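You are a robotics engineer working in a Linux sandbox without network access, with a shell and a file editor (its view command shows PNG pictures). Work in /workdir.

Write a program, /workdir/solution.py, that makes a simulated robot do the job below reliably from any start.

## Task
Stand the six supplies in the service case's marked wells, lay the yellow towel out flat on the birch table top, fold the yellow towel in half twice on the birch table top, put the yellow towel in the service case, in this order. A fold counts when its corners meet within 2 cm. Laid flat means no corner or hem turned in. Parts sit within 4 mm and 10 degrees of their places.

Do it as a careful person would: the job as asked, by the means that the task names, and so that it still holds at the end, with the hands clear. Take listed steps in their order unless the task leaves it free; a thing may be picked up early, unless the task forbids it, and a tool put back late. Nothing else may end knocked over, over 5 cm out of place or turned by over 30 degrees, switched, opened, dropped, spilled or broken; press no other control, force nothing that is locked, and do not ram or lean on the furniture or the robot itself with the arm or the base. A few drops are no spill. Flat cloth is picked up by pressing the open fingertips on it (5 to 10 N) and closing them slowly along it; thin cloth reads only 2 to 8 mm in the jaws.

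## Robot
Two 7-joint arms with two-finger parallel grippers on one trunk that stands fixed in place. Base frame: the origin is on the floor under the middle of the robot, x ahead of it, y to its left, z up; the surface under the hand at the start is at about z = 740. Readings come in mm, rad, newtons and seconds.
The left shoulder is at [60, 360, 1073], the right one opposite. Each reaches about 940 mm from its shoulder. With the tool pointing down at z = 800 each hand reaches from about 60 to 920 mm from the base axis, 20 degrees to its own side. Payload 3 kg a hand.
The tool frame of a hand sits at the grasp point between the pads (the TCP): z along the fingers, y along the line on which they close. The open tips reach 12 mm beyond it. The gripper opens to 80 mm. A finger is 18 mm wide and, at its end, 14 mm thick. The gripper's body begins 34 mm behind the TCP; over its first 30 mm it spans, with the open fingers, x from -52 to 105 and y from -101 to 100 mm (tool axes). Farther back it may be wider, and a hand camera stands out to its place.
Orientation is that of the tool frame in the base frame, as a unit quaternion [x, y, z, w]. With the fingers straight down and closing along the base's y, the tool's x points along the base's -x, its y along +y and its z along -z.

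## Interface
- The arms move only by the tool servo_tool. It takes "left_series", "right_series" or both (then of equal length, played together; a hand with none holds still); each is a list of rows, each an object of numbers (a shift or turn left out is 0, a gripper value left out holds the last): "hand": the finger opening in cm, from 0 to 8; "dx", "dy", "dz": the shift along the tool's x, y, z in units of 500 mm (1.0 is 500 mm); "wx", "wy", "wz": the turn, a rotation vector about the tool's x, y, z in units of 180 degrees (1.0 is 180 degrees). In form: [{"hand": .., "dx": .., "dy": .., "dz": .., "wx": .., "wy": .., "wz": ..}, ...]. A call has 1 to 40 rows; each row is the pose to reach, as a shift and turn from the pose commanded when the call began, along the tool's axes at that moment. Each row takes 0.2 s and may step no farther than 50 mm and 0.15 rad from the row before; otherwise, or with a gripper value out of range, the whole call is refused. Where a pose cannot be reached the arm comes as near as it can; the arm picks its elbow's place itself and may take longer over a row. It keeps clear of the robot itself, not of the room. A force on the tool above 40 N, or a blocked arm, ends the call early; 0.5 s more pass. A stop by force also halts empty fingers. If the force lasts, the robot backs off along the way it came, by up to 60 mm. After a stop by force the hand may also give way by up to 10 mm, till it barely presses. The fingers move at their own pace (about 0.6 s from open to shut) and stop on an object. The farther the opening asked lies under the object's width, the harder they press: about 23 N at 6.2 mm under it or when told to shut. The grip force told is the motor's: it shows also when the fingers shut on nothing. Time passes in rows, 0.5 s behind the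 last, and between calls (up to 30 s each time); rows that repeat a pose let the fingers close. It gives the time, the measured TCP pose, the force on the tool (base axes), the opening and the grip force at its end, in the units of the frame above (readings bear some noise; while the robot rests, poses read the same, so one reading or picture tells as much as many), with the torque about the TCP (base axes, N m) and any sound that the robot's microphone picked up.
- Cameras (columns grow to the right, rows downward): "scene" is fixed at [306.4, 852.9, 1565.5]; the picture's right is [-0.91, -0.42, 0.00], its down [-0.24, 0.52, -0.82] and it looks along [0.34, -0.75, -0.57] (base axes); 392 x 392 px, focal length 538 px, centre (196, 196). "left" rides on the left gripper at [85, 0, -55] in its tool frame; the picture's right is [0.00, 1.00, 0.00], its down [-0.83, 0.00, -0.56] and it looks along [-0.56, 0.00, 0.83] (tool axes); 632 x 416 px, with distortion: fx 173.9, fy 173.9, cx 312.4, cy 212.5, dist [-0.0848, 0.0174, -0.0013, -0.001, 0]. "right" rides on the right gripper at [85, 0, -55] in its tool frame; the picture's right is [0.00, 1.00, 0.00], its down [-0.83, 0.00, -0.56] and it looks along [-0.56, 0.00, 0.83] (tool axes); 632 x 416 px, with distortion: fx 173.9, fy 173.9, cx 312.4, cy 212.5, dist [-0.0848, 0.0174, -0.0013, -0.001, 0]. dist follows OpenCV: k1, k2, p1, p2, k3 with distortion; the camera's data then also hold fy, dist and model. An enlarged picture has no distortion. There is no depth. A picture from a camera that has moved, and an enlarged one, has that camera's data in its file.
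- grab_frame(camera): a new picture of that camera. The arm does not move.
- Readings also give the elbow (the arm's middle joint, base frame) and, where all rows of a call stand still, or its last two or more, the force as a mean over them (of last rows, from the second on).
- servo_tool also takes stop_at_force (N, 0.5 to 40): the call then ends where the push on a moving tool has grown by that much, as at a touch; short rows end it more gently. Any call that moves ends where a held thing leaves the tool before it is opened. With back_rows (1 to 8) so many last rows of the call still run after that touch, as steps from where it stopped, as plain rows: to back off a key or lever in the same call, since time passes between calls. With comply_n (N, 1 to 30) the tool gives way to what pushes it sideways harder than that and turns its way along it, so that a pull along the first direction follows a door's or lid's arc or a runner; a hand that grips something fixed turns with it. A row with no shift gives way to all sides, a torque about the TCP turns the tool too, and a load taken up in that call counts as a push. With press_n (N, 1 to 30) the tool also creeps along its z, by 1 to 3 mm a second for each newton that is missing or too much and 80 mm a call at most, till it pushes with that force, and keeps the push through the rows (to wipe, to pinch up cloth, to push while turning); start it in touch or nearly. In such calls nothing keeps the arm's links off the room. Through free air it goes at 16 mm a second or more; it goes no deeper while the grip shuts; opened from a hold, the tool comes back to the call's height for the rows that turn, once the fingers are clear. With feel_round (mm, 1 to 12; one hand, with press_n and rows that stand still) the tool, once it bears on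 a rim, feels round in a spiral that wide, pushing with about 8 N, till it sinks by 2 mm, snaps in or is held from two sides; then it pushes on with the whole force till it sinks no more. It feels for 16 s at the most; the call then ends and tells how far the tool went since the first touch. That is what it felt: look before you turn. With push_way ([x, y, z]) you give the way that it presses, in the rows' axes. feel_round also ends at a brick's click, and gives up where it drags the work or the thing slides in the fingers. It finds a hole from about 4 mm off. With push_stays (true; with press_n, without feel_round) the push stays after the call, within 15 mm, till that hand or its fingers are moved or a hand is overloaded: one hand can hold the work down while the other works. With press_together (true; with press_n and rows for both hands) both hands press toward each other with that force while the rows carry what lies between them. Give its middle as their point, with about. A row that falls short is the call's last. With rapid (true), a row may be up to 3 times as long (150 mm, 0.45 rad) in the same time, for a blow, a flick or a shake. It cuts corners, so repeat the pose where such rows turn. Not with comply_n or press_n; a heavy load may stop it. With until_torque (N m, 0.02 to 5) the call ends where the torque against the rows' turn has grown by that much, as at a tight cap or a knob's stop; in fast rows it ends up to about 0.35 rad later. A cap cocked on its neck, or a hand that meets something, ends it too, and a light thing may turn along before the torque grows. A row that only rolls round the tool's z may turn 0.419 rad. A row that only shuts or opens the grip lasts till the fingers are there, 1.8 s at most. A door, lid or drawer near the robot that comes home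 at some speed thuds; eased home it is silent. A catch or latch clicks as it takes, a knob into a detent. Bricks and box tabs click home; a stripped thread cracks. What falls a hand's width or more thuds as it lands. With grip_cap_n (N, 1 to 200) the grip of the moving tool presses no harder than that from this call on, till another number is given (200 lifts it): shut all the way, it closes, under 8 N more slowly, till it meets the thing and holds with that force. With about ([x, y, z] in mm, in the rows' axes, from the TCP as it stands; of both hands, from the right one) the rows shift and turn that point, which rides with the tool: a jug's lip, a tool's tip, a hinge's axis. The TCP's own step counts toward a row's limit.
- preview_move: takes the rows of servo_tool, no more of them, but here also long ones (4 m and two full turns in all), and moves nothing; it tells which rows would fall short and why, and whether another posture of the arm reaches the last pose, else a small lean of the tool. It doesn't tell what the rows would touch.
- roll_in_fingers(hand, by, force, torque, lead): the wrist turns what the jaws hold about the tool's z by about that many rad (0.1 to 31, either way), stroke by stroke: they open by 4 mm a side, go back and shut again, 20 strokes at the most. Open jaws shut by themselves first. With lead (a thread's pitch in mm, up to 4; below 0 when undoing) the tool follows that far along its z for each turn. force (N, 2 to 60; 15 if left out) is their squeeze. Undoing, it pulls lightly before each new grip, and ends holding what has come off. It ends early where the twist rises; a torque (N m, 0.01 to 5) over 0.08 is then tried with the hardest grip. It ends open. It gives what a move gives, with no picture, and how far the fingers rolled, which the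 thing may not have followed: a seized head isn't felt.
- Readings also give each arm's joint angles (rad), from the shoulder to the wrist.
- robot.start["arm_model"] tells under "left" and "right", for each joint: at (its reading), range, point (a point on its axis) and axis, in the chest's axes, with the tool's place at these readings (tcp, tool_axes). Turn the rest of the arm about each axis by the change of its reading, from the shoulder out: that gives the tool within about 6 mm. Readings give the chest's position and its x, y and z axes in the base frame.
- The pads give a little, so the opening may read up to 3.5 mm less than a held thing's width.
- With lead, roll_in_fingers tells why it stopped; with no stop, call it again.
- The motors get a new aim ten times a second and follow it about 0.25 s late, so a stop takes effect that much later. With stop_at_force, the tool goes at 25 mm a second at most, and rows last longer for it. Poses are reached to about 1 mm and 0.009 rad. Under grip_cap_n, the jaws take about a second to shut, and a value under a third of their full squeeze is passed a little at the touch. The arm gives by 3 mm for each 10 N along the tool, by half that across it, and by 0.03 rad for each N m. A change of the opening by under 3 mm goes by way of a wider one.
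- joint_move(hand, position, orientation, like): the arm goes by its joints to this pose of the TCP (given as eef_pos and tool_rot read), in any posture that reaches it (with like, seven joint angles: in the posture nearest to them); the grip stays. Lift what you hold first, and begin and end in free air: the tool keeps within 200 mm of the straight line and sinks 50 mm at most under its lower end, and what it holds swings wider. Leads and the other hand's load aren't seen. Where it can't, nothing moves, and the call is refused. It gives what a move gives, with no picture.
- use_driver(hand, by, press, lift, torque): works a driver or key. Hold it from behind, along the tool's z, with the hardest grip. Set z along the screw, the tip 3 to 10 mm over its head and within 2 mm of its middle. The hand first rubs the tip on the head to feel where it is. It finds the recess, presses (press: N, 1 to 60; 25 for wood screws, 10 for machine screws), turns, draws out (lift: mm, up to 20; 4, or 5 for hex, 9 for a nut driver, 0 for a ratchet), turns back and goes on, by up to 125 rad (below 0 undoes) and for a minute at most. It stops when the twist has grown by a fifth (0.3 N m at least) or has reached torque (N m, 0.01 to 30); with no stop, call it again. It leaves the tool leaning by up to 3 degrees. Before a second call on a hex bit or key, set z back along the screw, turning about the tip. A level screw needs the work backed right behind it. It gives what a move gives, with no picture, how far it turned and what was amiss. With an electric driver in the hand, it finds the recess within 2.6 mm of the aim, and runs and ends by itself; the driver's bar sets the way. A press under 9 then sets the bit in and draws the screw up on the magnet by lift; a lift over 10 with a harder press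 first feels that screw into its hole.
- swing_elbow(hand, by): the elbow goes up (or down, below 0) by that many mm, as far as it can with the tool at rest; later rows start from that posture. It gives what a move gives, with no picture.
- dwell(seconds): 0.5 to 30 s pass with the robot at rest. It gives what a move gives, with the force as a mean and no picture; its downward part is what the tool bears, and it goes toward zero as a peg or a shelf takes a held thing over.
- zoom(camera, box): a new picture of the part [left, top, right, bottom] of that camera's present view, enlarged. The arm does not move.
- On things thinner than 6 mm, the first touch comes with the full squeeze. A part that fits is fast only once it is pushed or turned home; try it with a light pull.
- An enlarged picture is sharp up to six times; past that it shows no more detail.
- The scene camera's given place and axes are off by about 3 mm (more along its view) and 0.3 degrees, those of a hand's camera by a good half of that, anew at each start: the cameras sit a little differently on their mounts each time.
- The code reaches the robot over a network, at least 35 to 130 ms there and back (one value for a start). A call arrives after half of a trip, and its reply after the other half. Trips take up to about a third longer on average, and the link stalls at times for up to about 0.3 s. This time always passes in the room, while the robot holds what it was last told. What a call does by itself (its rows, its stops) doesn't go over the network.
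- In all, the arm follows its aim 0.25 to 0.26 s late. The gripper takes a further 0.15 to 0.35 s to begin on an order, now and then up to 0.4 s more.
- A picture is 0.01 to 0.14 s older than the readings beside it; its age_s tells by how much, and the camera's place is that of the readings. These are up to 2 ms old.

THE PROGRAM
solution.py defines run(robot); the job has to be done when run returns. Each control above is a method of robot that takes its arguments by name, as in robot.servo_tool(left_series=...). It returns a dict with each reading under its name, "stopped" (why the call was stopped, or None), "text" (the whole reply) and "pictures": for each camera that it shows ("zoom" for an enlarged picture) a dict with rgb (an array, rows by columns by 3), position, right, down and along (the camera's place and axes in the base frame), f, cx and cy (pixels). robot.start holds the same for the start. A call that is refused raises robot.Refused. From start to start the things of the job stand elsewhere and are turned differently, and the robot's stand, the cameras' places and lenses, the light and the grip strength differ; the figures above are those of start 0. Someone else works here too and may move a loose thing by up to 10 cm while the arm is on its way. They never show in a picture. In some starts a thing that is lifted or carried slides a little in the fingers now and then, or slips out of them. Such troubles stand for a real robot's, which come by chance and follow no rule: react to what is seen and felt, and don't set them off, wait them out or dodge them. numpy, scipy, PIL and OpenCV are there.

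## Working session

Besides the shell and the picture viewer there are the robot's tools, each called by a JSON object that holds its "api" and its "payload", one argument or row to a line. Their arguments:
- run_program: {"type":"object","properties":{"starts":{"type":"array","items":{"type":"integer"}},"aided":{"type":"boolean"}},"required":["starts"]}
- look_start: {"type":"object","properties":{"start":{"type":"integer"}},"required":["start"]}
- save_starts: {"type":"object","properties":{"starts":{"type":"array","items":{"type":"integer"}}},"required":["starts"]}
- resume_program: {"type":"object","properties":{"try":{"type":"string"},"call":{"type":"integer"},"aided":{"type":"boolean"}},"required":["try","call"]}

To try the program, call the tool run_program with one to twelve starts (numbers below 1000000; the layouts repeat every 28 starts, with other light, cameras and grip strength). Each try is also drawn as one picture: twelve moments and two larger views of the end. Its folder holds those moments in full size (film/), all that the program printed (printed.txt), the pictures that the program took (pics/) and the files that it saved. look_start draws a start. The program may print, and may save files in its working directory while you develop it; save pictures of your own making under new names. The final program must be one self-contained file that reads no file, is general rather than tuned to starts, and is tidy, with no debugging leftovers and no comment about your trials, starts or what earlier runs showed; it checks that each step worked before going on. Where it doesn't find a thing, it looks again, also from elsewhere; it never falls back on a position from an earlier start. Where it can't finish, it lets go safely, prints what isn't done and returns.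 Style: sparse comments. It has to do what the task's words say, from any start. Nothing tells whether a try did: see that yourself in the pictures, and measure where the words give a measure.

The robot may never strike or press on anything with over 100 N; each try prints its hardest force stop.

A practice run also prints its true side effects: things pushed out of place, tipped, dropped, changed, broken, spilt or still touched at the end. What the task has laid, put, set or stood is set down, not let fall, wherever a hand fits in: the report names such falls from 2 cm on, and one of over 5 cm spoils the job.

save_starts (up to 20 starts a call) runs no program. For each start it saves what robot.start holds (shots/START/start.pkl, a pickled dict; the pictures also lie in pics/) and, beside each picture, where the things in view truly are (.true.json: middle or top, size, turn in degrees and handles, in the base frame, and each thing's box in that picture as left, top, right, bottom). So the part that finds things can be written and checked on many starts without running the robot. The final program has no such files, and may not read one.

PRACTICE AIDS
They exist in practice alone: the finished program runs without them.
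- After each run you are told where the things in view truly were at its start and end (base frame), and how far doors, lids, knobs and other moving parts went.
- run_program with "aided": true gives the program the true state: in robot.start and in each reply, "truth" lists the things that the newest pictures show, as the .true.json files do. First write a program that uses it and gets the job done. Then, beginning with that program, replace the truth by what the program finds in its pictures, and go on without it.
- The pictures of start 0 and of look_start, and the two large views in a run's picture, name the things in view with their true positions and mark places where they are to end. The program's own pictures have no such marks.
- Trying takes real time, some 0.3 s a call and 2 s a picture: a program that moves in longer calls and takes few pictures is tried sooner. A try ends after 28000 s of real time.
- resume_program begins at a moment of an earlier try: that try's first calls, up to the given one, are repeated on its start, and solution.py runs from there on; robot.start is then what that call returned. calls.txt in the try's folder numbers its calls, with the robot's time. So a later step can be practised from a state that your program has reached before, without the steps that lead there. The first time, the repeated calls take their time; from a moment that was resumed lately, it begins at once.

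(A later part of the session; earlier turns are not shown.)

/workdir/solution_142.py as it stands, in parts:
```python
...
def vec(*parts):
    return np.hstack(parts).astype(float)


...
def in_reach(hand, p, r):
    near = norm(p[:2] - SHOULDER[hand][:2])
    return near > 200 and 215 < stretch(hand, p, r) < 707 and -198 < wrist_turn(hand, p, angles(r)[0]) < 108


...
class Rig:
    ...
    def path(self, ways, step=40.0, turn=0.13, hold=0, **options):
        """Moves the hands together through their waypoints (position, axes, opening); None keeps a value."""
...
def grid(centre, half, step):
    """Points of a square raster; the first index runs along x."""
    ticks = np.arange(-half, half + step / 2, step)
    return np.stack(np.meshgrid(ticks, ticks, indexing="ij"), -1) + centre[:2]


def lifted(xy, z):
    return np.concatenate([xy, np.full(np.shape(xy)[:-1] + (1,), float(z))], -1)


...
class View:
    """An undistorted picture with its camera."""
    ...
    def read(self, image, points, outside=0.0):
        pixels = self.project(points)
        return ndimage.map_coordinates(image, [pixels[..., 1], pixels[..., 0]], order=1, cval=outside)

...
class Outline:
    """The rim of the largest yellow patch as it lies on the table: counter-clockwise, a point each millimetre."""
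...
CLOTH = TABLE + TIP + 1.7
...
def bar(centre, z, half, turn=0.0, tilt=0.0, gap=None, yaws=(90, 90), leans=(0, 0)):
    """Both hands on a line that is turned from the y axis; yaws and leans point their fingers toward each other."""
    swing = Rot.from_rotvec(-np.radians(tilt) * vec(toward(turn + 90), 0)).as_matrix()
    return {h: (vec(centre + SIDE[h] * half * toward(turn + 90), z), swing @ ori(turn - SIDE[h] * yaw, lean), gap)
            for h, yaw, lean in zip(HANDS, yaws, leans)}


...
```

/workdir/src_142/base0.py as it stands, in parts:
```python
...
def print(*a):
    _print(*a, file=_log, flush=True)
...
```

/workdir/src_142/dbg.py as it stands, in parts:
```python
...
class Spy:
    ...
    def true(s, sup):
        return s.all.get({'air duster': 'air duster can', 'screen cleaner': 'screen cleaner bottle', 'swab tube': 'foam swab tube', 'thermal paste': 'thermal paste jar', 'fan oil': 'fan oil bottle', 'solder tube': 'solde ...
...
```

```bash
cd /workdir && cat runs/142_start21/pics/153_zoom.json | head -c 700; echo; cat mont.py; cat > rec.py <<'E'
import sys, glob, json, os, re, numpy as np, cv2
import solution_142 as S
from PIL import Image
def views(r, s):
    d=f'runs/{r}_start{s}'
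    z=sorted(glob.glob(d+'/pics/*_zoom.png'),key=lambda f:int(os.path.basename(f).split('_')[0]))
    L=[l.split() for l in open(d+'/calls.txt') if re.match(r'\s*(\d+)',l)]
    n=[(int(l[0]),float(l[1])) for l in L if 'zoom' in l]
    return list(zip(z[::-1],n[::-1]))[::-1]
def load(f):
    j=json.load(open(f[:-4]+'.json')); j['rgb']=np.array(Image.open(f).convert('RGB')); j['position']=np.array(j['position'])
    return S.View(j,np.zeros(3),np.zeros(2))
if __name__=='__main__':
    r,s=sys.argv[1:3]; V=views(r,s); tiles=[]
    for (f0,(c0,_)),(f,(c,t)) in zip(V,V[1:]):
        if c==c0+1 and t>180:
            v=load(f); o=S.Outline(v)
            if o.area<5000: continue
            g=S.lifted(S.grid(o.middle,220,2.5),742)[::-1,::-1]
            im=np.dstack([v.read(np.float32(v.rgb[...,k]),g) for k in range(3)]).astype(np.uint8).copy()
            cv2.putText(im,f'{c} {t:.0f}s {o.area/313**2:.2f}',(2,12),0,0.42,(255,255,255),1)
            cv2.putText(im,f'{o.middle[0]:.0f},{o.middle[1]:.0f}',(2,172),0,0.42,(255,255,255),1)
            tiles.append(im)
    n=10; tiles+= [tiles[0]*0]*(-len(tiles)%n)
    Image.fromarray(np.vstack([np.hstack(tiles[i:i+n]) for i in range(0,len(tiles),n)])).save(f'v/rec{s}.png')
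E
for s in 21 23 25; do python3 rec.py 142 $s & done; wait; grep -h -o "service case top \[[0-9., -]*\]" runs/*/printed.txt 2>/dev/null | sort | uniq -c | head; python3 - <<'E'
import json,glob
for s in range(28):
    for f in glob.glob(f'/workdir/shots/{s}/pics/*.true.json'):
        j=json.load(open(f)); j=j if isinstance(j,list) else j.get('things',j)
        c=[t for t in j if 'service case' in str(t.get('name'))]
        if c: print(s,c[0].get('middle') or c[0].get('top'), end='; '); break
E
```

```text
import sys,cv2,numpy as np
def mont(files,out,cols=2,w=632,h=416,label=True):
    ims=[]
    for f in files:
        im=cv2.imread(f) if isinstance(f,str) else f
        s=min(w/im.shape[1],h/im.shape[0]); im=cv2.resize(im,None,fx=s,fy=s,interpolation=cv2.INTER_AREA if s<1 else cv2.INTER_CUBIC)
        o=np.zeros((h,w,3),np.uint8); o[:im.shape[0],:im.shape[1]]=im[:h,:w]
        if label and isinstance(f,str): cv2.putText(o,f.split('/')[-1][:-4],(3,13),0,.45,(0,255,0),1)
        ims.append(o)
    while len(ims)%cols: ims.append(np.zeros((h,w,3),np.uint8))
    cv2.imwrite(out,np.vstack([np.hstack(ims[i:i+cols]) for i in range(0,len(ims),cols)]))
if __name__=='__main__':
    mont(sys.argv[5:],sys.argv[1],int(sys.argv[2]),int(sys.argv[3]),int(sys.argv[4]))
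0 [671.0, 47.0, 747.0]; 1 [621.0, -103.0, 747.0]; 2 [621.0, 97.0, 747.0]; 3 [621.0, 147.0, 747.0]; 4 [621.0, 47.0, 747.0]; 5 [621.0, 97.0, 747.0]; 6 [621.0, 97.0, 747.0]; 7 [621.0, -103.0, 747.0]; 8 [621.0, -3.0, 747.0]; 9 [621.0, -3.0, 747.0]; 10 [621.0, 147.0, 747.0]; 11 [621.0, 97.0, 747.0]; 12 [621.0, 97.0, 747.0]; 13 [621.0, 97.0, 747.0]; 14 [621.0, 197.0, 747.0]; 15 [621.0, 97.0, 747.0]; 16 [621.0, 97.0, 747.0]; 17 [621.0, -3.0, 747.0]; cat: runs/142_start21/pics/153_zoom.json: No such file or directory
```

View /workdir/v/rec21.png

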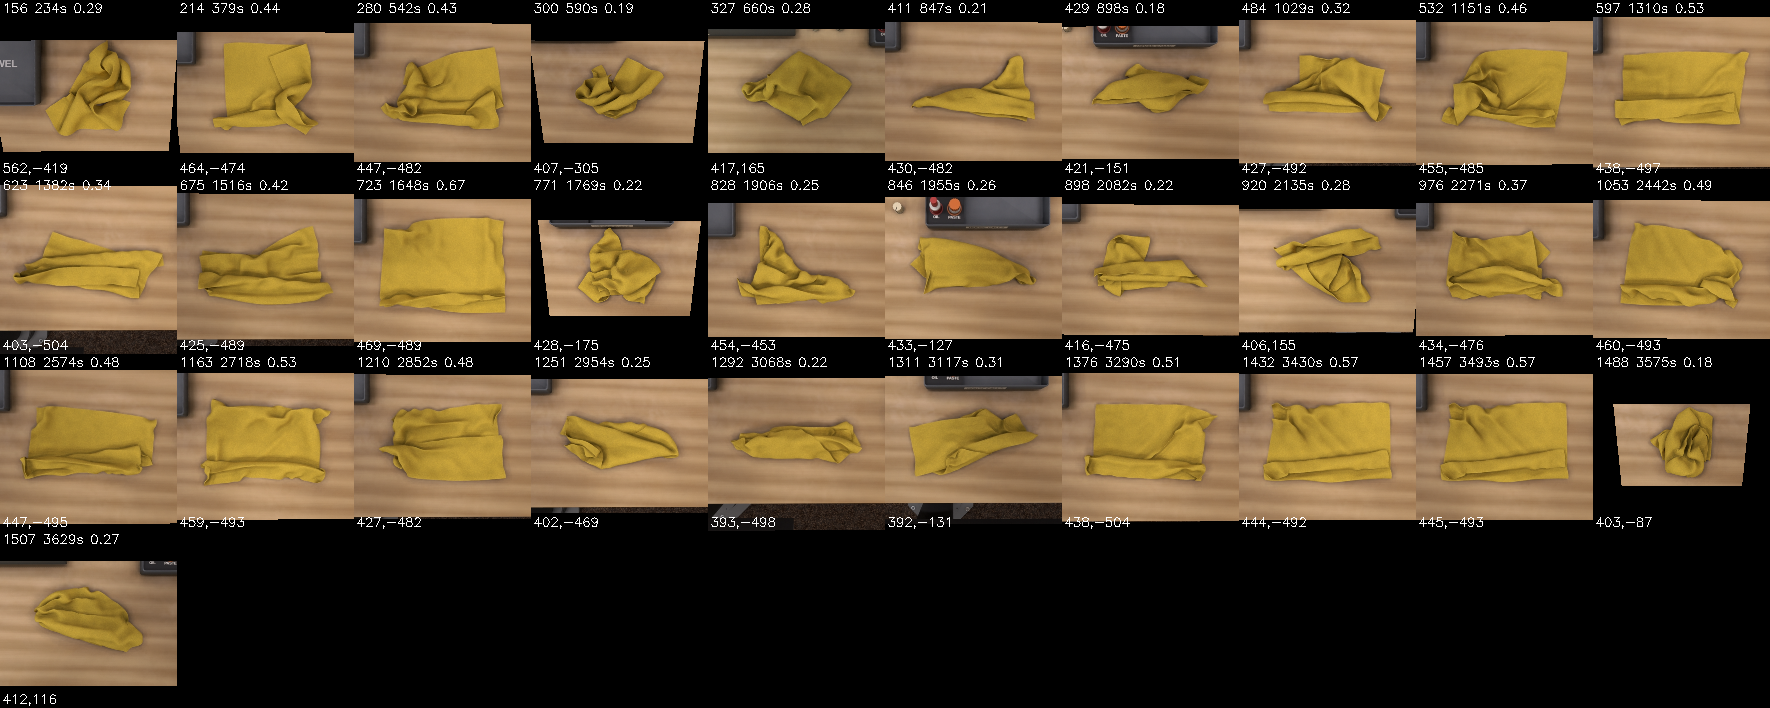

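View /workdir/v/rec23.png

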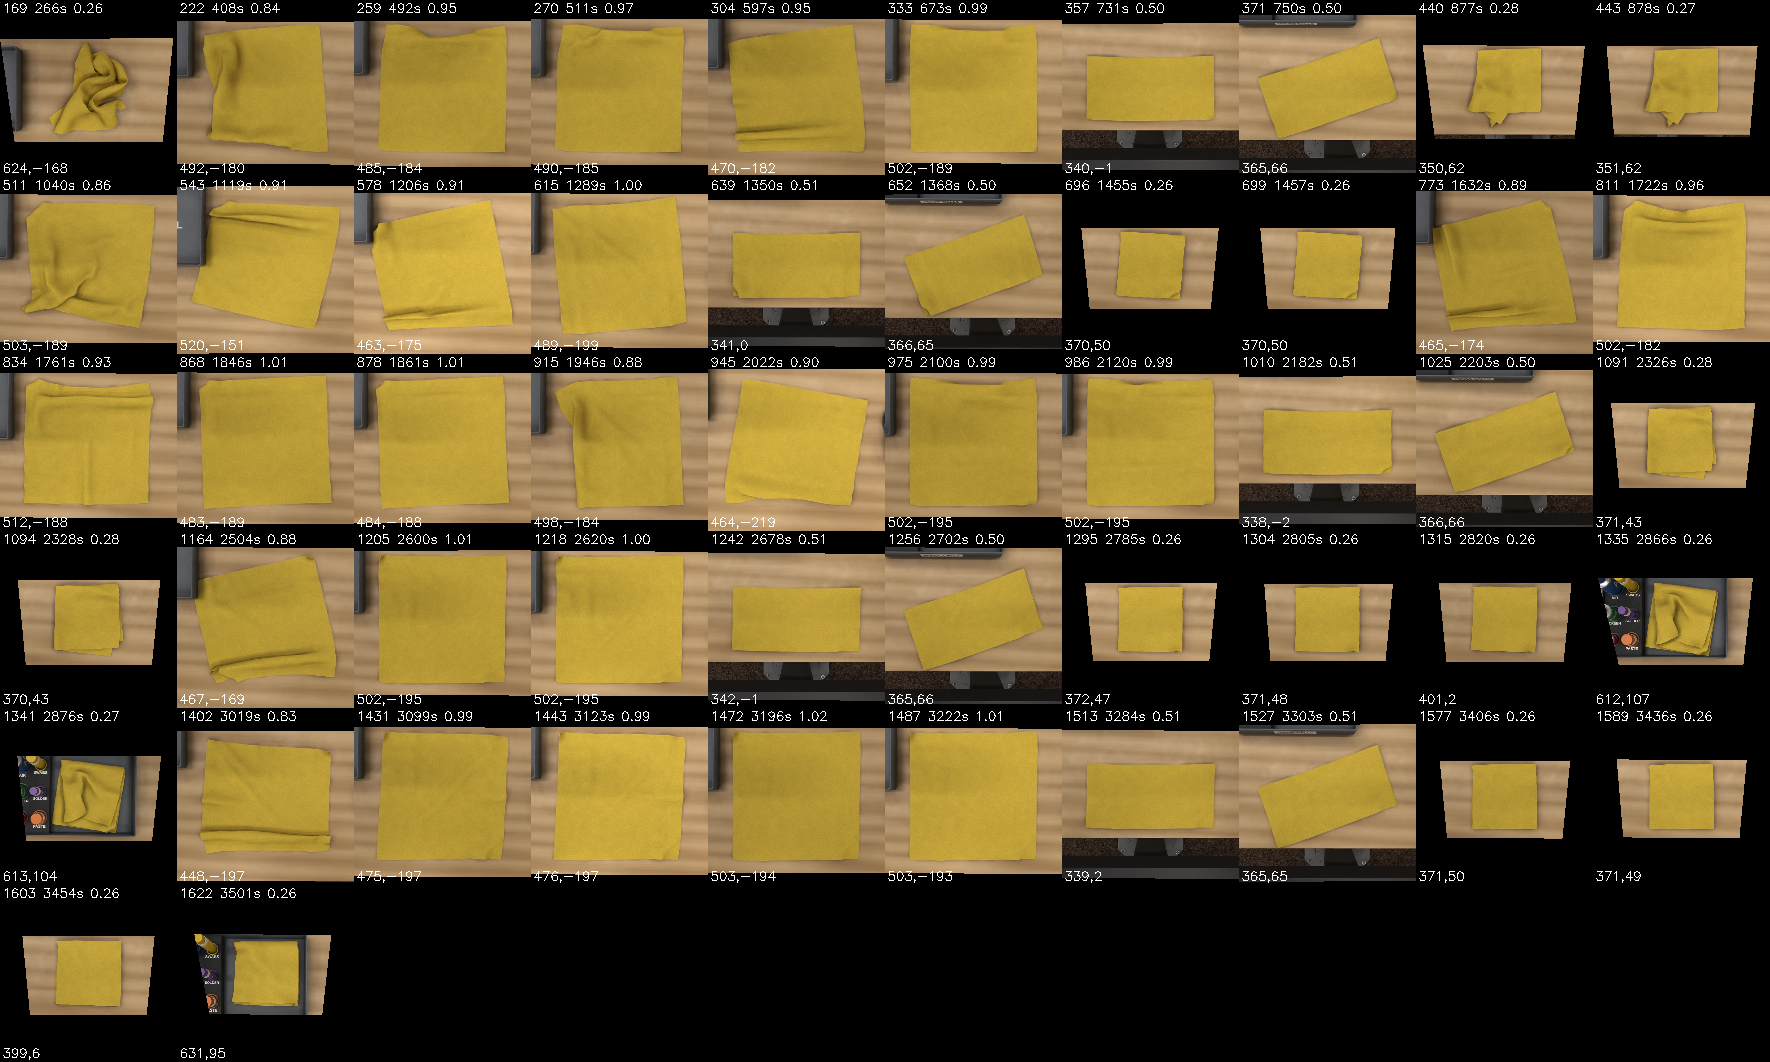

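View /workdir/v/rec25.png

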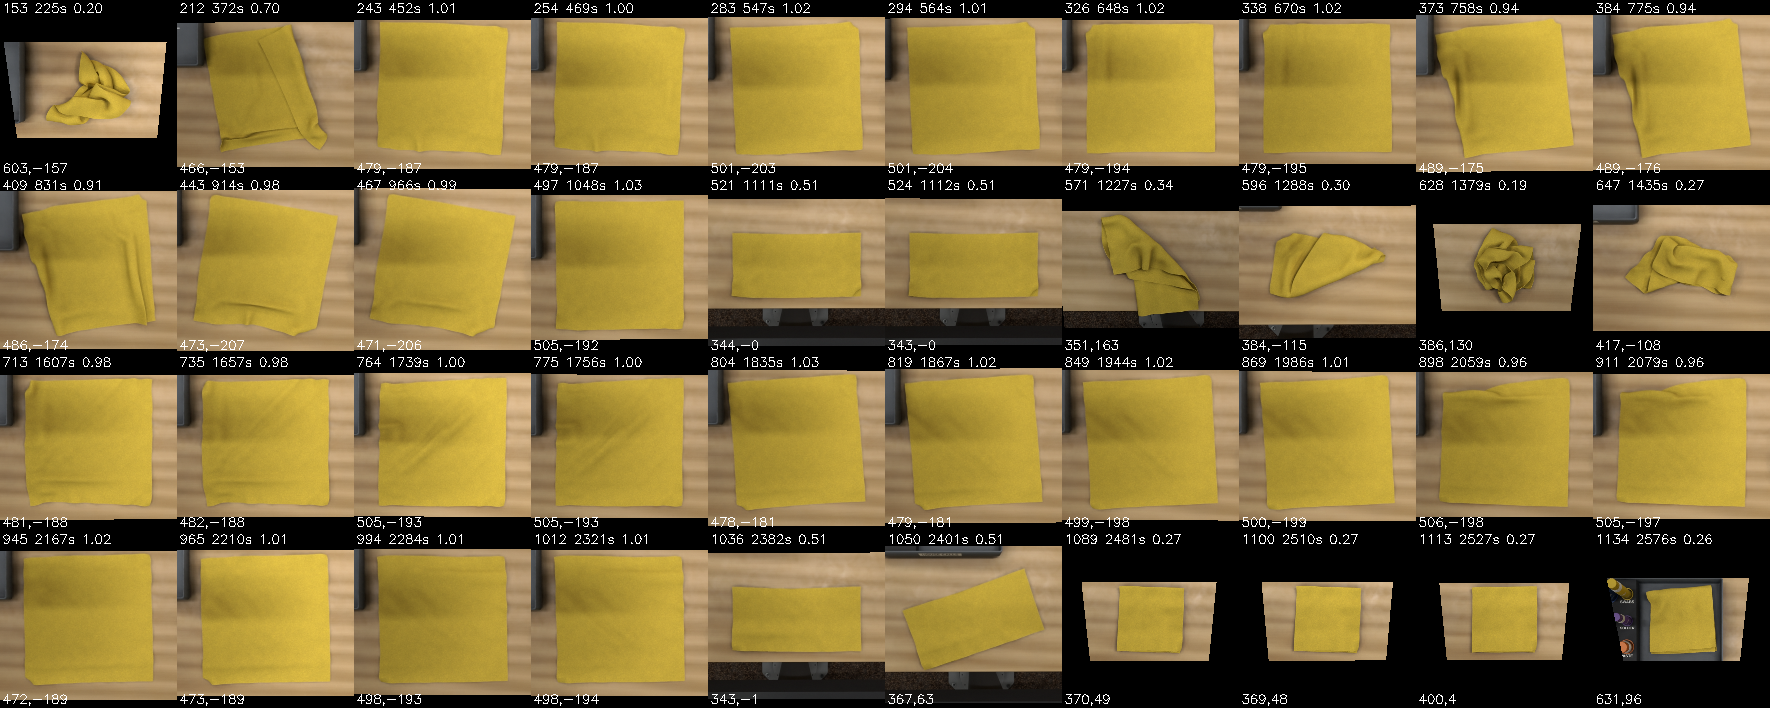

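```bash
cd /workdir && sed -n 28,230p src/a_motion.py; cat src/dbg.py src/e20.py mk.sh
```

```text
def norm(v):
    return np.linalg.norm(v, axis=-1)


def unit(v):
    v = np.asarray(v, float)
    return v / np.maximum(norm(v), 1e-9)[..., None]


def heading(v):
    return float(np.degrees(np.arctan2(v[1], v[0])))


def toward(deg):
    return np.array([np.cos(np.radians(deg)), np.sin(np.radians(deg))])


def wrap(deg, period=360.0):
    return (deg + period / 2) % period - period / 2


def ori(yaw=0.0, pitch=0.0, roll=0.0):
    """Tool axes: fingers down, leaning by pitch toward the heading yaw; the camera is behind them."""
    return Rot.from_euler("ZYX", [yaw, -pitch, roll], degrees=True).as_matrix() @ FLIP


def angles(r):
    return Rot.from_matrix(r @ FLIP).as_euler("ZYX", degrees=True) * [1, -1, 1]


def wrist_turn(hand, p, yaw):
    """The last joint's angle for a hand at p; it works from about -200 to 110 degrees."""
    return wrap(SIDE[hand] * (yaw - heading(p[:2] - SHOULDER[hand][:2])) + 45) - 45


def stretch(hand, p, r):
    """Distance from shoulder to wrist; the straight arm measures 719 mm."""
    flange = p - 207 * r[:, 2] - SHOULDER[hand]
    return norm(flange - 88 * unit(flange - (flange @ r[:, 2]) * r[:, 2]))


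def in_reach(hand, p, r):
    near = norm(p[:2] - SHOULDER[hand][:2])
    return near > 200 and 215 < stretch(hand, p, r) < 707 and -198 < wrist_turn(hand, p, angles(r)[0]) < 108


def turn_between(a, b):
    return Rot.from_matrix(a.T @ b).as_rotvec()


def blend(a, b, t):
    return a[0] + t * (b[0] - a[0]), a[1] @ Rot.from_rotvec(t * turn_between(a[1], b[1])).as_matrix()


class Rig:
    """Moves to poses given in the base frame, on top of the robot's relative rows."""

    def __init__(self, robot):
        self.robot = robot
        self.last = robot.start
        self.aim = {h: self.pose(h) for h in HANDS}

    def pose(self, hand):
        return vec(self.last[hand + "_eef_pos"]), Rot.from_quat(self.last[hand + "_tool_rot"]).as_matrix()

    def at(self, hand):
        return self.pose(hand)[0]

    def gap(self, hand):
        return self.last[hand + "_finger_gap"]

    def lateness(self):
        """The share of the allotted time that has passed."""
        return self.last["time_s"] / ALLOTTED

    def squeeze(self, hand):
        return self.last[hand + "_grasp_force"]

    def joints(self, hand):
        return vec(self.last[hand + "_joint angles"])

    def force(self, hand):
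        return vec(self.last.get(hand + "_mean force") or self.last[hand + "_wrist_force"])

    def rows(self, hand, track):
        p0, r0 = self.aim[hand]
        rows = []
        for p, r, gap in track:
            step = vec(r0.T @ (p - p0) / 500, turn_between(r0, r) / np.pi)
            rows.append(dict(zip(("dx", "dy", "dz", "wx", "wy", "wz"), map(float, step))))
            if gap is not None:
                rows[-1]["hand"] = float(np.clip(gap / 10, 0, 8))
        return rows

    def play(self, tracks, **options):
        """Runs lists of (position, axes, opening); returns why they stopped early, or None."""
        count = max(len(t) for t in tracks.values())
        for first in range(0, count, 40):
            part = {h: t[first:first + 40] for h, t in tracks.items()}
            self.last = self.robot.servo_tool(**{h + "_series": self.rows(h, t) for h, t in part.items()}, **options)
            stopped = self.last["stopped"]
            for hand, track in part.items():
                self.follow(hand, track[-1][:2], bool(stopped) or "press_n" in options or "comply_n" in options)
            if stopped:
                return stopped
            if any(norm(self.aim[h][0] - t[-1][0]) > 9 or norm(turn_between(self.aim[h][1], t[-1][1])) > 0.019
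                   for h, t in part.items()):
                break
        return None

    def follow(self, hand, aim, lost):
        p, r = self.pose(hand)
        p = p - 0.25 * UP * self.force(hand)[2] * (abs(self.force(hand)[2]) > 2.5)
        off, twist = norm(p - aim[0]), norm(turn_between(aim[1], r))
        shift = 1.0 if lost or off > 3 else 0.25
        self.aim[hand] = (aim[0] + shift * (p - aim[0]), blend(aim, (p, r), 1.0 if twist > 0.02 else 0.2)[1])

    def path(self, ways, step=40.0, turn=0.13, hold=0, **options):
        """Moves the hands together through their waypoints (position, axes, opening); None keeps a value."""
        now = {h: self.aim[h] for h in ways}
        tracks = {h: [] for h in ways}
        for k in range(max(len(w) for w in ways.values())):
            goals = {}
            for hand, way in ways.items():
                p, r, gap = way[min(k, len(way) - 1)]
                goals[hand] = (now[hand][0] if p is None else vec(p), now[hand][1] if r is None else r, gap)
            count = int(np.ceil(max(max(norm(g[0] - now[h][0]) / step, norm(turn_between(now[h][1], g[1])) / turn, 1)
                                    for h, g in goals.items())))
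            for hand, goal in goals.items():
                tracks[hand] += [(*blend(now[hand], goal, (i + 1) / count), goal[2]) for i in range(count)]
                now[hand] = goal[:2]
        return self.play({h: t + t[-1:] * hold for h, t in tracks.items()}, **options)

    def go(self, goals, **options):
        return self.path({h: [g] for h, g in goals.items()}, **options)

    def move(self, hand, p=None, r=None, gap=None, **options):
        return self.go({hand: (p, r, gap)}, **options)

    def shift(self, hand, by, **options):
        return self.move(hand, self.aim[hand][0] + by, **options)

    def settle(self, hand, p, r):
        """Takes out what is left of the pose error."""
        for _ in range(3):
            if norm(self.at(hand) - p) < 0.4 and norm(turn_between(self.pose(hand)[1], r)) < 0.006:
                break
            self.aim[hand] = self.pose(hand)
            self.move(hand, p, r)

    def arc(self, hand, p, r, gap=None, height=CRUISE):
        """Waypoints that rise, swing about the shoulder with the wrist turning the way it can, and end above p."""
        def polar(q, axes):
            reach, (yaw, pitch, roll) = q[:2] - SHOULDER[hand][:2], angles(axes)
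            return vec(norm(reach), heading(reach), max(q[2], height), wrist_turn(hand, q, yaw), pitch, roll)

        way = []
        for far, bearing, z, turn, pitch, roll in np.linspace(polar(*self.aim[hand]), polar(vec(p), r), 4):
            q = vec(SHOULDER[hand][:2] + far * toward(bearing), z)
            way.append((q, ori(bearing + SIDE[hand] * turn, pitch, roll), gap if way else None))
        return way

    def travel(self, hand, p, r, gap=None, height=CRUISE, **options):
        for swivel in (1.2, 0):
            way = self.arc(hand, p, r, gap, height)
            stopped = self.path({hand: way}, **options)
            if not stopped and (norm(self.at(hand) - way[-1][0]) > 8 or (abs(self.joints(hand)[[2, 4]]) > [swivel, 1.6]).any()):
                self.untangle(hand, *way[-1][:2])
            if not stopped and norm(self.aim[hand][0] - p) > 2:
                stopped = self.move(hand, p, r, gap, **options)
            if stopped or abs(self.joints(hand)[2]) < 1.7:
                break
            log('  flipped', hand, wrists(self))
        return stopped

    def untangle(self, hand, p, r):
        """Goes to a pose by the joints, into the plain elbow-up posture."""
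        like = [-SIDE[hand] * np.radians(heading(p - SHOULDER[hand])), 0.3, 0, 1.7, 0, 1.1,
                np.radians(wrist_turn(hand, p, angles(r)[0]))]
        try:
            self.last = self.robot.joint_move(hand=hand, position=p.tolist(), like=[float(a) for a in like],
                                              orientation=Rot.from_matrix(r).as_quat().tolist())
        except self.robot.Refused:
            return
        self.aim[hand] = self.pose(hand)

    def park(self, hand):
        p = vec(400, 560 * SIDE[hand], TABLE + 300)
        if norm(self.at(hand) - p) > 30:
            self.travel(hand, p, ori(), 80)
            if self.joints(hand)[2] < -0.35:
                self.untangle(hand, p, ori())

    def wait(self, seconds):
        self.last = self.robot.dwell(seconds=seconds)


import time, pickle
_log = open('log.txt', 'w')
def log(*a): print(*a, file=_log, flush=True)
def thing(rep, name):
    for t in rep.get('truth', []):
        if t['name'] == name: return t
def brief(g, h):
    r = g.last
    return f"t={r['time_s']} p={r[h+'_eef_pos']} F={g.force(h)} gap={r[h+'_finger_gap']} gf={r[h+'_grasp_force']} {(r['stopped'] or '')[:90]}"
def tws(g):
    t = thing(g.last, 'yellow towel')
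    return t and f"own={[[int(a) for a in k] for k in t['own_corners']]} open={t['lies_open']} top={t['top_z']} " + str({k: v for k, v in t.items() if k not in ('name', 'centre', 'corners', 'own_corners', 'lies_open', 'top_z')} or '')
def own(g): return np.array(thing(g.last, 'yellow towel')['own_corners'])
LIMIT = [1e9]
class Spy:
    def __init__(s, robot):
        s._r = robot; s.start = robot.start; s.Refused = robot.Refused; s.n = 0; s.zooms = 0; s.all = {t['name']: t for t in robot.start.get('truth') or [] if 'centre' in t}; s.truth = robot.start.get('truth')
    def true(s, sup):
        return s.all.get({'air duster': 'air duster can', 'screen cleaner': 'screen cleaner bottle', 'swab tube': 'foam swab tube', 'thermal paste': 'thermal paste jar', 'fan oil': 'fan oil bottle', 'solder tube': 'solder coil tube'}[sup.name])
    def err(s, sup, p):
        t = s.true(sup)
        return None if t is None or p is None else (p[:2] - t['centre'][:2]).round(1).tolist()
    def __getattr__(s, name):
        f = getattr(s._r, name)
        def call(**kw):
            try: rep = f(**kw)
            except s._r.Refused as e:
                log('   REFUSED', name, e); raise
            if rep.get('time_s', 0) > LIMIT[0]: raise SystemError('limit')
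            s.n += 1; s.zooms += name == 'zoom'
            s.truth = rep.get('truth') or s.truth
            for t in rep.get('truth') or []:
                if 'centre' in t: s.all[t['name']] = t
            if name not in ('zoom', 'grab_frame', 'preview_move'):
                extra = [l for l in rep['text'].split('\n') if l and not l.startswith(('left_', 'right_', 'chest', 'time_s', 'left joints', 'right joints', 'stops so far', 'hardest press'))]
                if extra: log(f'   [{s.n}]', ' | '.join(extra)[:330])
            return rep
        return call
def proj(c, P):
    Q = (np.atleast_2d(P) - c['position']) @ np.array([c['right'], c['down'], c['along']]).T
    x, y = Q[:, 0] / Q[:, 2], Q[:, 1] / Q[:, 2]
    return np.c_[x * c['f'] + c['cx'], y * c['f'] + c['cy']]
def peek(g, h, P, yaw=0, pitch=0, dist=170, half=45):
    R = ori(yaw, pitch)
    p = vec(P) - dist * R @ [-0.563, 0, 0.826] - R @ [85, 0, -55]
    g.move(h, p, R, 80)
    g.robot.zoom(camera=h, box=[int(312 - 1.5 * half), 212 - half, int(312 + 1.5 * half), 212 + half])
def inhand(g, h, s):
    t = g.robot.true(s); p, r = g.pose(h); d = vec(t['centre']) - p; y = angles(r)[0]
    log('    inhand', round(d[:2] @ toward(y), 1), round(d[:2] @ toward(y + 90), 1), round(d[2], 1), 'tilt', t['tilt'], 'gap', g.gap(h))
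def towel_truth(g): return g.robot.all['yellow towel']
def own(g): return np.array(towel_truth(g)['own_corners'])
def off(g, p):
    d = norm(own(g)[:, :2] - p[:2]); return f'c{d.argmin()}:{d.min():.0f}'
def tws(g):
    t = towel_truth(g)
    return f"own={[[int(a) for a in k] for k in t['own_corners']]} open={t['lies_open']} top={t['top_z']} ".replace(', ', ',') + str({k: v for k, v in t.items() if k not in ('name', 'centre', 'corners', 'own_corners', 'lies_open', 'top_z', 'box')} or '')
_notes = []
def note(g, o):
    _notes.append((g.robot.zooms, o.points, towel_truth(g))); pickle.dump(_notes, open('notes.pkl', 'wb'))
    log(f'view[{g.robot.n}] t={g.last["time_s"]} area={o.area / TOWEL ** 2:.3f}', tws(g))
def begin(robot):
    robot = Spy(robot)
    g = Rig(robot); e = Eyes(g)
    g.path({h: g.arc(h, vec(350, 200 * SIDE[h], 850), ori(0, -10), 80) + [(vec(350, 200 * SIDE[h], 850), None, None)] for h in HANDS})
    for h in HANDS: e.calibrate(h)
    return robot, g, e
def case_truth(robot):
    t = [t for t in robot.start['truth'] if t['name'] == 'service case']
    return next((u['centre'] for u in t if 'centre' in u), None) or vec(t[0]['top'])[:2] + [0, 43]
def guarded(f, *a):
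    import traceback
    try: return f(*a)
    except Exception: log(traceback.format_exc()[-260:])
def rel(g, tag=''):
    l, r = g.at('left'), g.at('right'); m = (l + r) / 2; u = unit(vec((l - r)[:2], 0)); K = own(g)
    Q = (K - m) @ np.array([np.cross(u, UP), u, UP]).T
    log('   rel' + tag, str(Q.round().astype(int).tolist()).replace(' ', ''), pairs(g))
def pairs(g):
    K = own(g); return 'pairs=' + str([int(round(norm(K[a] - K[b]))) for a, b in ((0, 1), (2, 3), (1, 2), (0, 3), (0, 2), (1, 3))]).replace(' ', '')
def resume(robot):
    robot = Spy(robot); pics = {}
    for c in ('left', 'right', 'scene'):
        rep = robot.grab_frame(camera=c); pics.update(rep['pictures'])
    robot.start = dict(robot.dwell(seconds=0.5), pictures=pics, truth=rep['truth'])
    g = Rig(robot); e = Eyes(g)
    key = tuple(round(float(a)) for a in pics['scene']['position'])
    if key in CAL:
        for h, v in zip(HANDS, CAL[key]): e.offset[h], e.cast[h] = vec(v[:3]), vec(v[3:])
    else: log('no calibration', key)
    return robot, g, e, Frame(case_truth(robot), 0)
def closeup(g, hands=('right',)):
    for h in hands: g.robot.zoom(camera=h, box=[212, 195, 412, 330])
def folder(robot):
    robot, g, e, case = resume(robot)
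    global table_edge
    table_edge = lambda eyes: case(-385, 0)[0]
    T = Folder(g, e, case, bench_points(case)); T.where = own(g)[:, :2].mean(0)
    return g, e, case, T
def state(g, tag, h): log(tag, g.at(h).round(), g.gap(h), str(own(g).astype(int).tolist()).replace(' ', ''), pairs(g))
def housed(case): return np.vstack([bench_points(case)] + [supply_points(s, vec(case(s.well), FLOOR), UP) for s in SUPPLIES])
def wrists(g): return str([[int(a) for a in np.degrees(g.joints(h)[[2, 4, 5]])] for h in HANDS]).replace(' ', '')
_run = run
def run(robot):
    robot = Spy(robot); LIMIT[0] = 1150; guarded(_run, robot); log('END', robot.n)
cd /workdir; cat src/a_motion.py src/b_vision.py src/c_find.py src/d_supplies.py src/e_outline.py src/f_towel.py src/g_fold.py src/h_main.py src/dbg.py src/cal.py src/$1.py > solution.py; python3 -c "import ast;ast.parse(open('solution.py').read())"
```

```bash
cd /workdir && cat > rch.py <<'E'
from solution_142 import *
def P(x,y,z,tilt,lean,half=148): return bar(vec(x,y),CLOTH+z,half,0,tilt,leans=(lean,0))['left']
def far(y,z,tilt,lean):
    return next((x for x in range(800,200,-4) if in_reach('left',*P(x,y,z,tilt,lean)[:2])),None)
for y in (-398,-478,-498):
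    print('y',y)
    for z,tilt,aside in ((262,35,-20),(262,35,0),(262,45,0),(50,-7,0),(42,22,0),(0,0,0),(50,7,0),(42,-22,0),(190,-35,0),(170,-25,0)):
        print(' ',z,tilt,aside,[far(y+aside,z,tilt,l) for l in (0,6,12,18,22,30,40,50)])
E
python3 rch.py; grep -n "def bench_points" -A28 src/*.py | cut -d- -f3- | cut -c1-150; grep -n "def clearance" -A22 src/d_supplies.py src/c_find.py | cut -d- -f3-; for s in 18 19 20 22 24 26 27; do python3 rec.py 142 $s & done; wait; python3 - <<'E'
from PIL import Image
import numpy as np
ims=[np.array(Image.open(f'/workdir/v/rec{s}.png')) for s in (18,19,20,22,24,26,27)]
rows=[]
for im in ims:
    t=[im[i:i+177,j:j+177] for i in range(0,im.shape[0],177) for j in range(0,1770,177)]
    t=[a for a in t if a.any()][-9:]
    rows.append(np.hstack([t[0]*0]*(9-len(t))+t))
Image.fromarray(np.vstack(rows)).save('/workdir/v/a.png')
E
```

```text
y -398
  262 35 -20 [644, 668, 684, 700, 708, 720, 732, 736]
  262 35 0 [668, 692, 708, 720, 728, 740, 748, 752]
  262 45 0 [696, 716, 728, 740, 744, 752, 756, 756]
  50 -7 0 [540, 564, 584, 604, 616, 636, 652, 664]
  42 22 0 [628, 648, 664, 676, 684, 692, 700, 700]
  0 0 0 [552, 576, 596, 612, 624, 640, 652, 660]
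  50 7 0 [588, 608, 628, 644, 652, 668, 680, 688]
  42 -22 0 [480, 508, 532, 556, 568, 592, 616, 636]
  190 -35 0 [436, 464, 492, 520, 536, 568, 604, 636]
  170 -25 0 [472, 500, 528, 552, 568, 596, 624, 652]
y -478
  262 35 -20 [516, 552, 580, 604, 616, 636, 648, 656]
  262 35 0 [552, 584, 612, 632, 640, 660, 672, 676]
  262 45 0 [584, 612, 632, 652, 660, 672, 680, 680]
  50 -7 0 [424, 456, 488, 512, 528, 552, 576, 592]
  42 22 0 [512, 544, 564, 584, 592, 608, 616, 620]
  0 0 0 [436, 468, 496, 520, 532, 552, 572, 580]
  50 7 0 [472, 504, 532, 552, 564, 584, 600, 612]
  42 -22 0 [364, 404, 436, 464, 480, 512, 540, 564]
  190 -35 0 [320, 364, 400, 432, 452, 492, 532, 568]
  170 -25 0 [356, 396, 432, 464, 484, 516, 556, 584]
y -498
  262 35 -20 [468, 512, 548, 572, 588, 608, 624, 632]
  262 35 0 [516, 552, 580, 604, 616, 636, 648, 656]
  262 45 0 [544, 580, 604, 624, 632, 648, 656, 660]
  50 -7 0 [384, 424, 456, 484, 500, 528, 552, 568]
  42 22 0 [476, 508, 536, 556, 564, 580, 592, 592]
  0 0 0 [396, 432, 464, 492, 504, 528, 544, 556]
  50 7 0 [432, 472, 500, 524, 536, 560, 576, 588]
  42 -22 0 [328, 368, 404, 436, 456, 484, 516, 540]
  190 -35 0 [284, 332, 372, 408, 428, 468, 512, 548]
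  170 -25 0 [320, 364, 404, 436, 456, 496, 532, 564]
src/d_supplies.py:26:def bench_points(case):
    """Room to keep out of: the case, the parts beside its wells and the leaflet that leans behind the supplies."""
    x, y = grid(vec(0, 5), 400, 10).reshape(-1, 2).T
    inside = (abs(x) <= 100) & (abs(y) <= 145)
    z = np.select([x >= 255, (y >= 195) & (x > -70), inside & (abs(x) < 95) & (abs(y + 45) < 95), inside],
                  [TABLE + (x - 250) * 1.6, TABLE + np.where(x > 90, 64, 28), FLOOR - 2, RIM])
    tops = np.c_[case(np.c_[x, y]), z]
    return np.vstack([tops[z > 0], tops[z == RIM] - 22 * UP])


def as_put(job, v):
    """What becomes of a vector on the supply once the jaws have squared it up and turned it."""
    return job.put @ (v @ job.pick * [1, 0, 1])


def first_choice(options):
    return max(options, key=lambda option: option[0], default=(None, None))


def merit(hand, p, r, gap, points):
    """Rates a pose by the room around the hand and the ease of the arm; None if it will not do."""
    if not (in_reach(hand, p, r) and in_reach(hand, vec(p[:2], CRUISE), r)):
        return None
    room = clearance(p, r, gap, points)
    strain = 0.1 * max(stretch(hand, p, r) - 685, 0) + 0.004 * abs(wrist_turn(hand, p, angles(r)[0]) + 30)
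    return 20 + min(room, 10) - strain - 0.035 * abs(angles(r)[1]) if room > 1.5 else None


class Supplies:
src/d_supplies.py:12:def clearance(p, r, gap, points):
    local = (points[norm(points - p) < 170] - p) @ r
    local[:, 1] = abs(local[:, 1])
    boxes = hand_boxes(gap)[:, :, None]
    return norm(np.maximum(np.maximum(boxes[:, 0] - local, local - boxes[:, 1]), 0)).min(initial=50)


def supply_points(supply, foot, axis):
    circle = toward(np.arange(0, 360, 30)).T @ np.linalg.svd(axis[None])[2][1:]
    levels = [(supply.radius, z) for z in np.arange(supply.label + 5, 0, -9)]
    levels += [(supply.cap, supply.height), (supply.cap, supply.height - 9), (supply.cap / 3, supply.height)]
    return foot + np.vstack([radius * circle + z * axis for radius, z in levels])


def bench_points(case):
    """Room to keep out of: the case, the parts beside its wells and the leaflet that leans behind the supplies."""
    x, y = grid(vec(0, 5), 400, 10).reshape(-1, 2).T
    inside = (abs(x) <= 100) & (abs(y) <= 145)
    z = np.select([x >= 255, (y >= 195) & (x > -70), inside & (abs(x) < 95) & (abs(y + 45) < 95), inside],
                  [TABLE + (x - 250) * 1.6, TABLE + np.where(x > 90, 64, 28), FLOOR - 2, RIM])
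    tops = np.c_[case(np.c_[x, y]), z]
    return np.vstack([tops[z > 0], tops[z == RIM] - 22 * UP])
```

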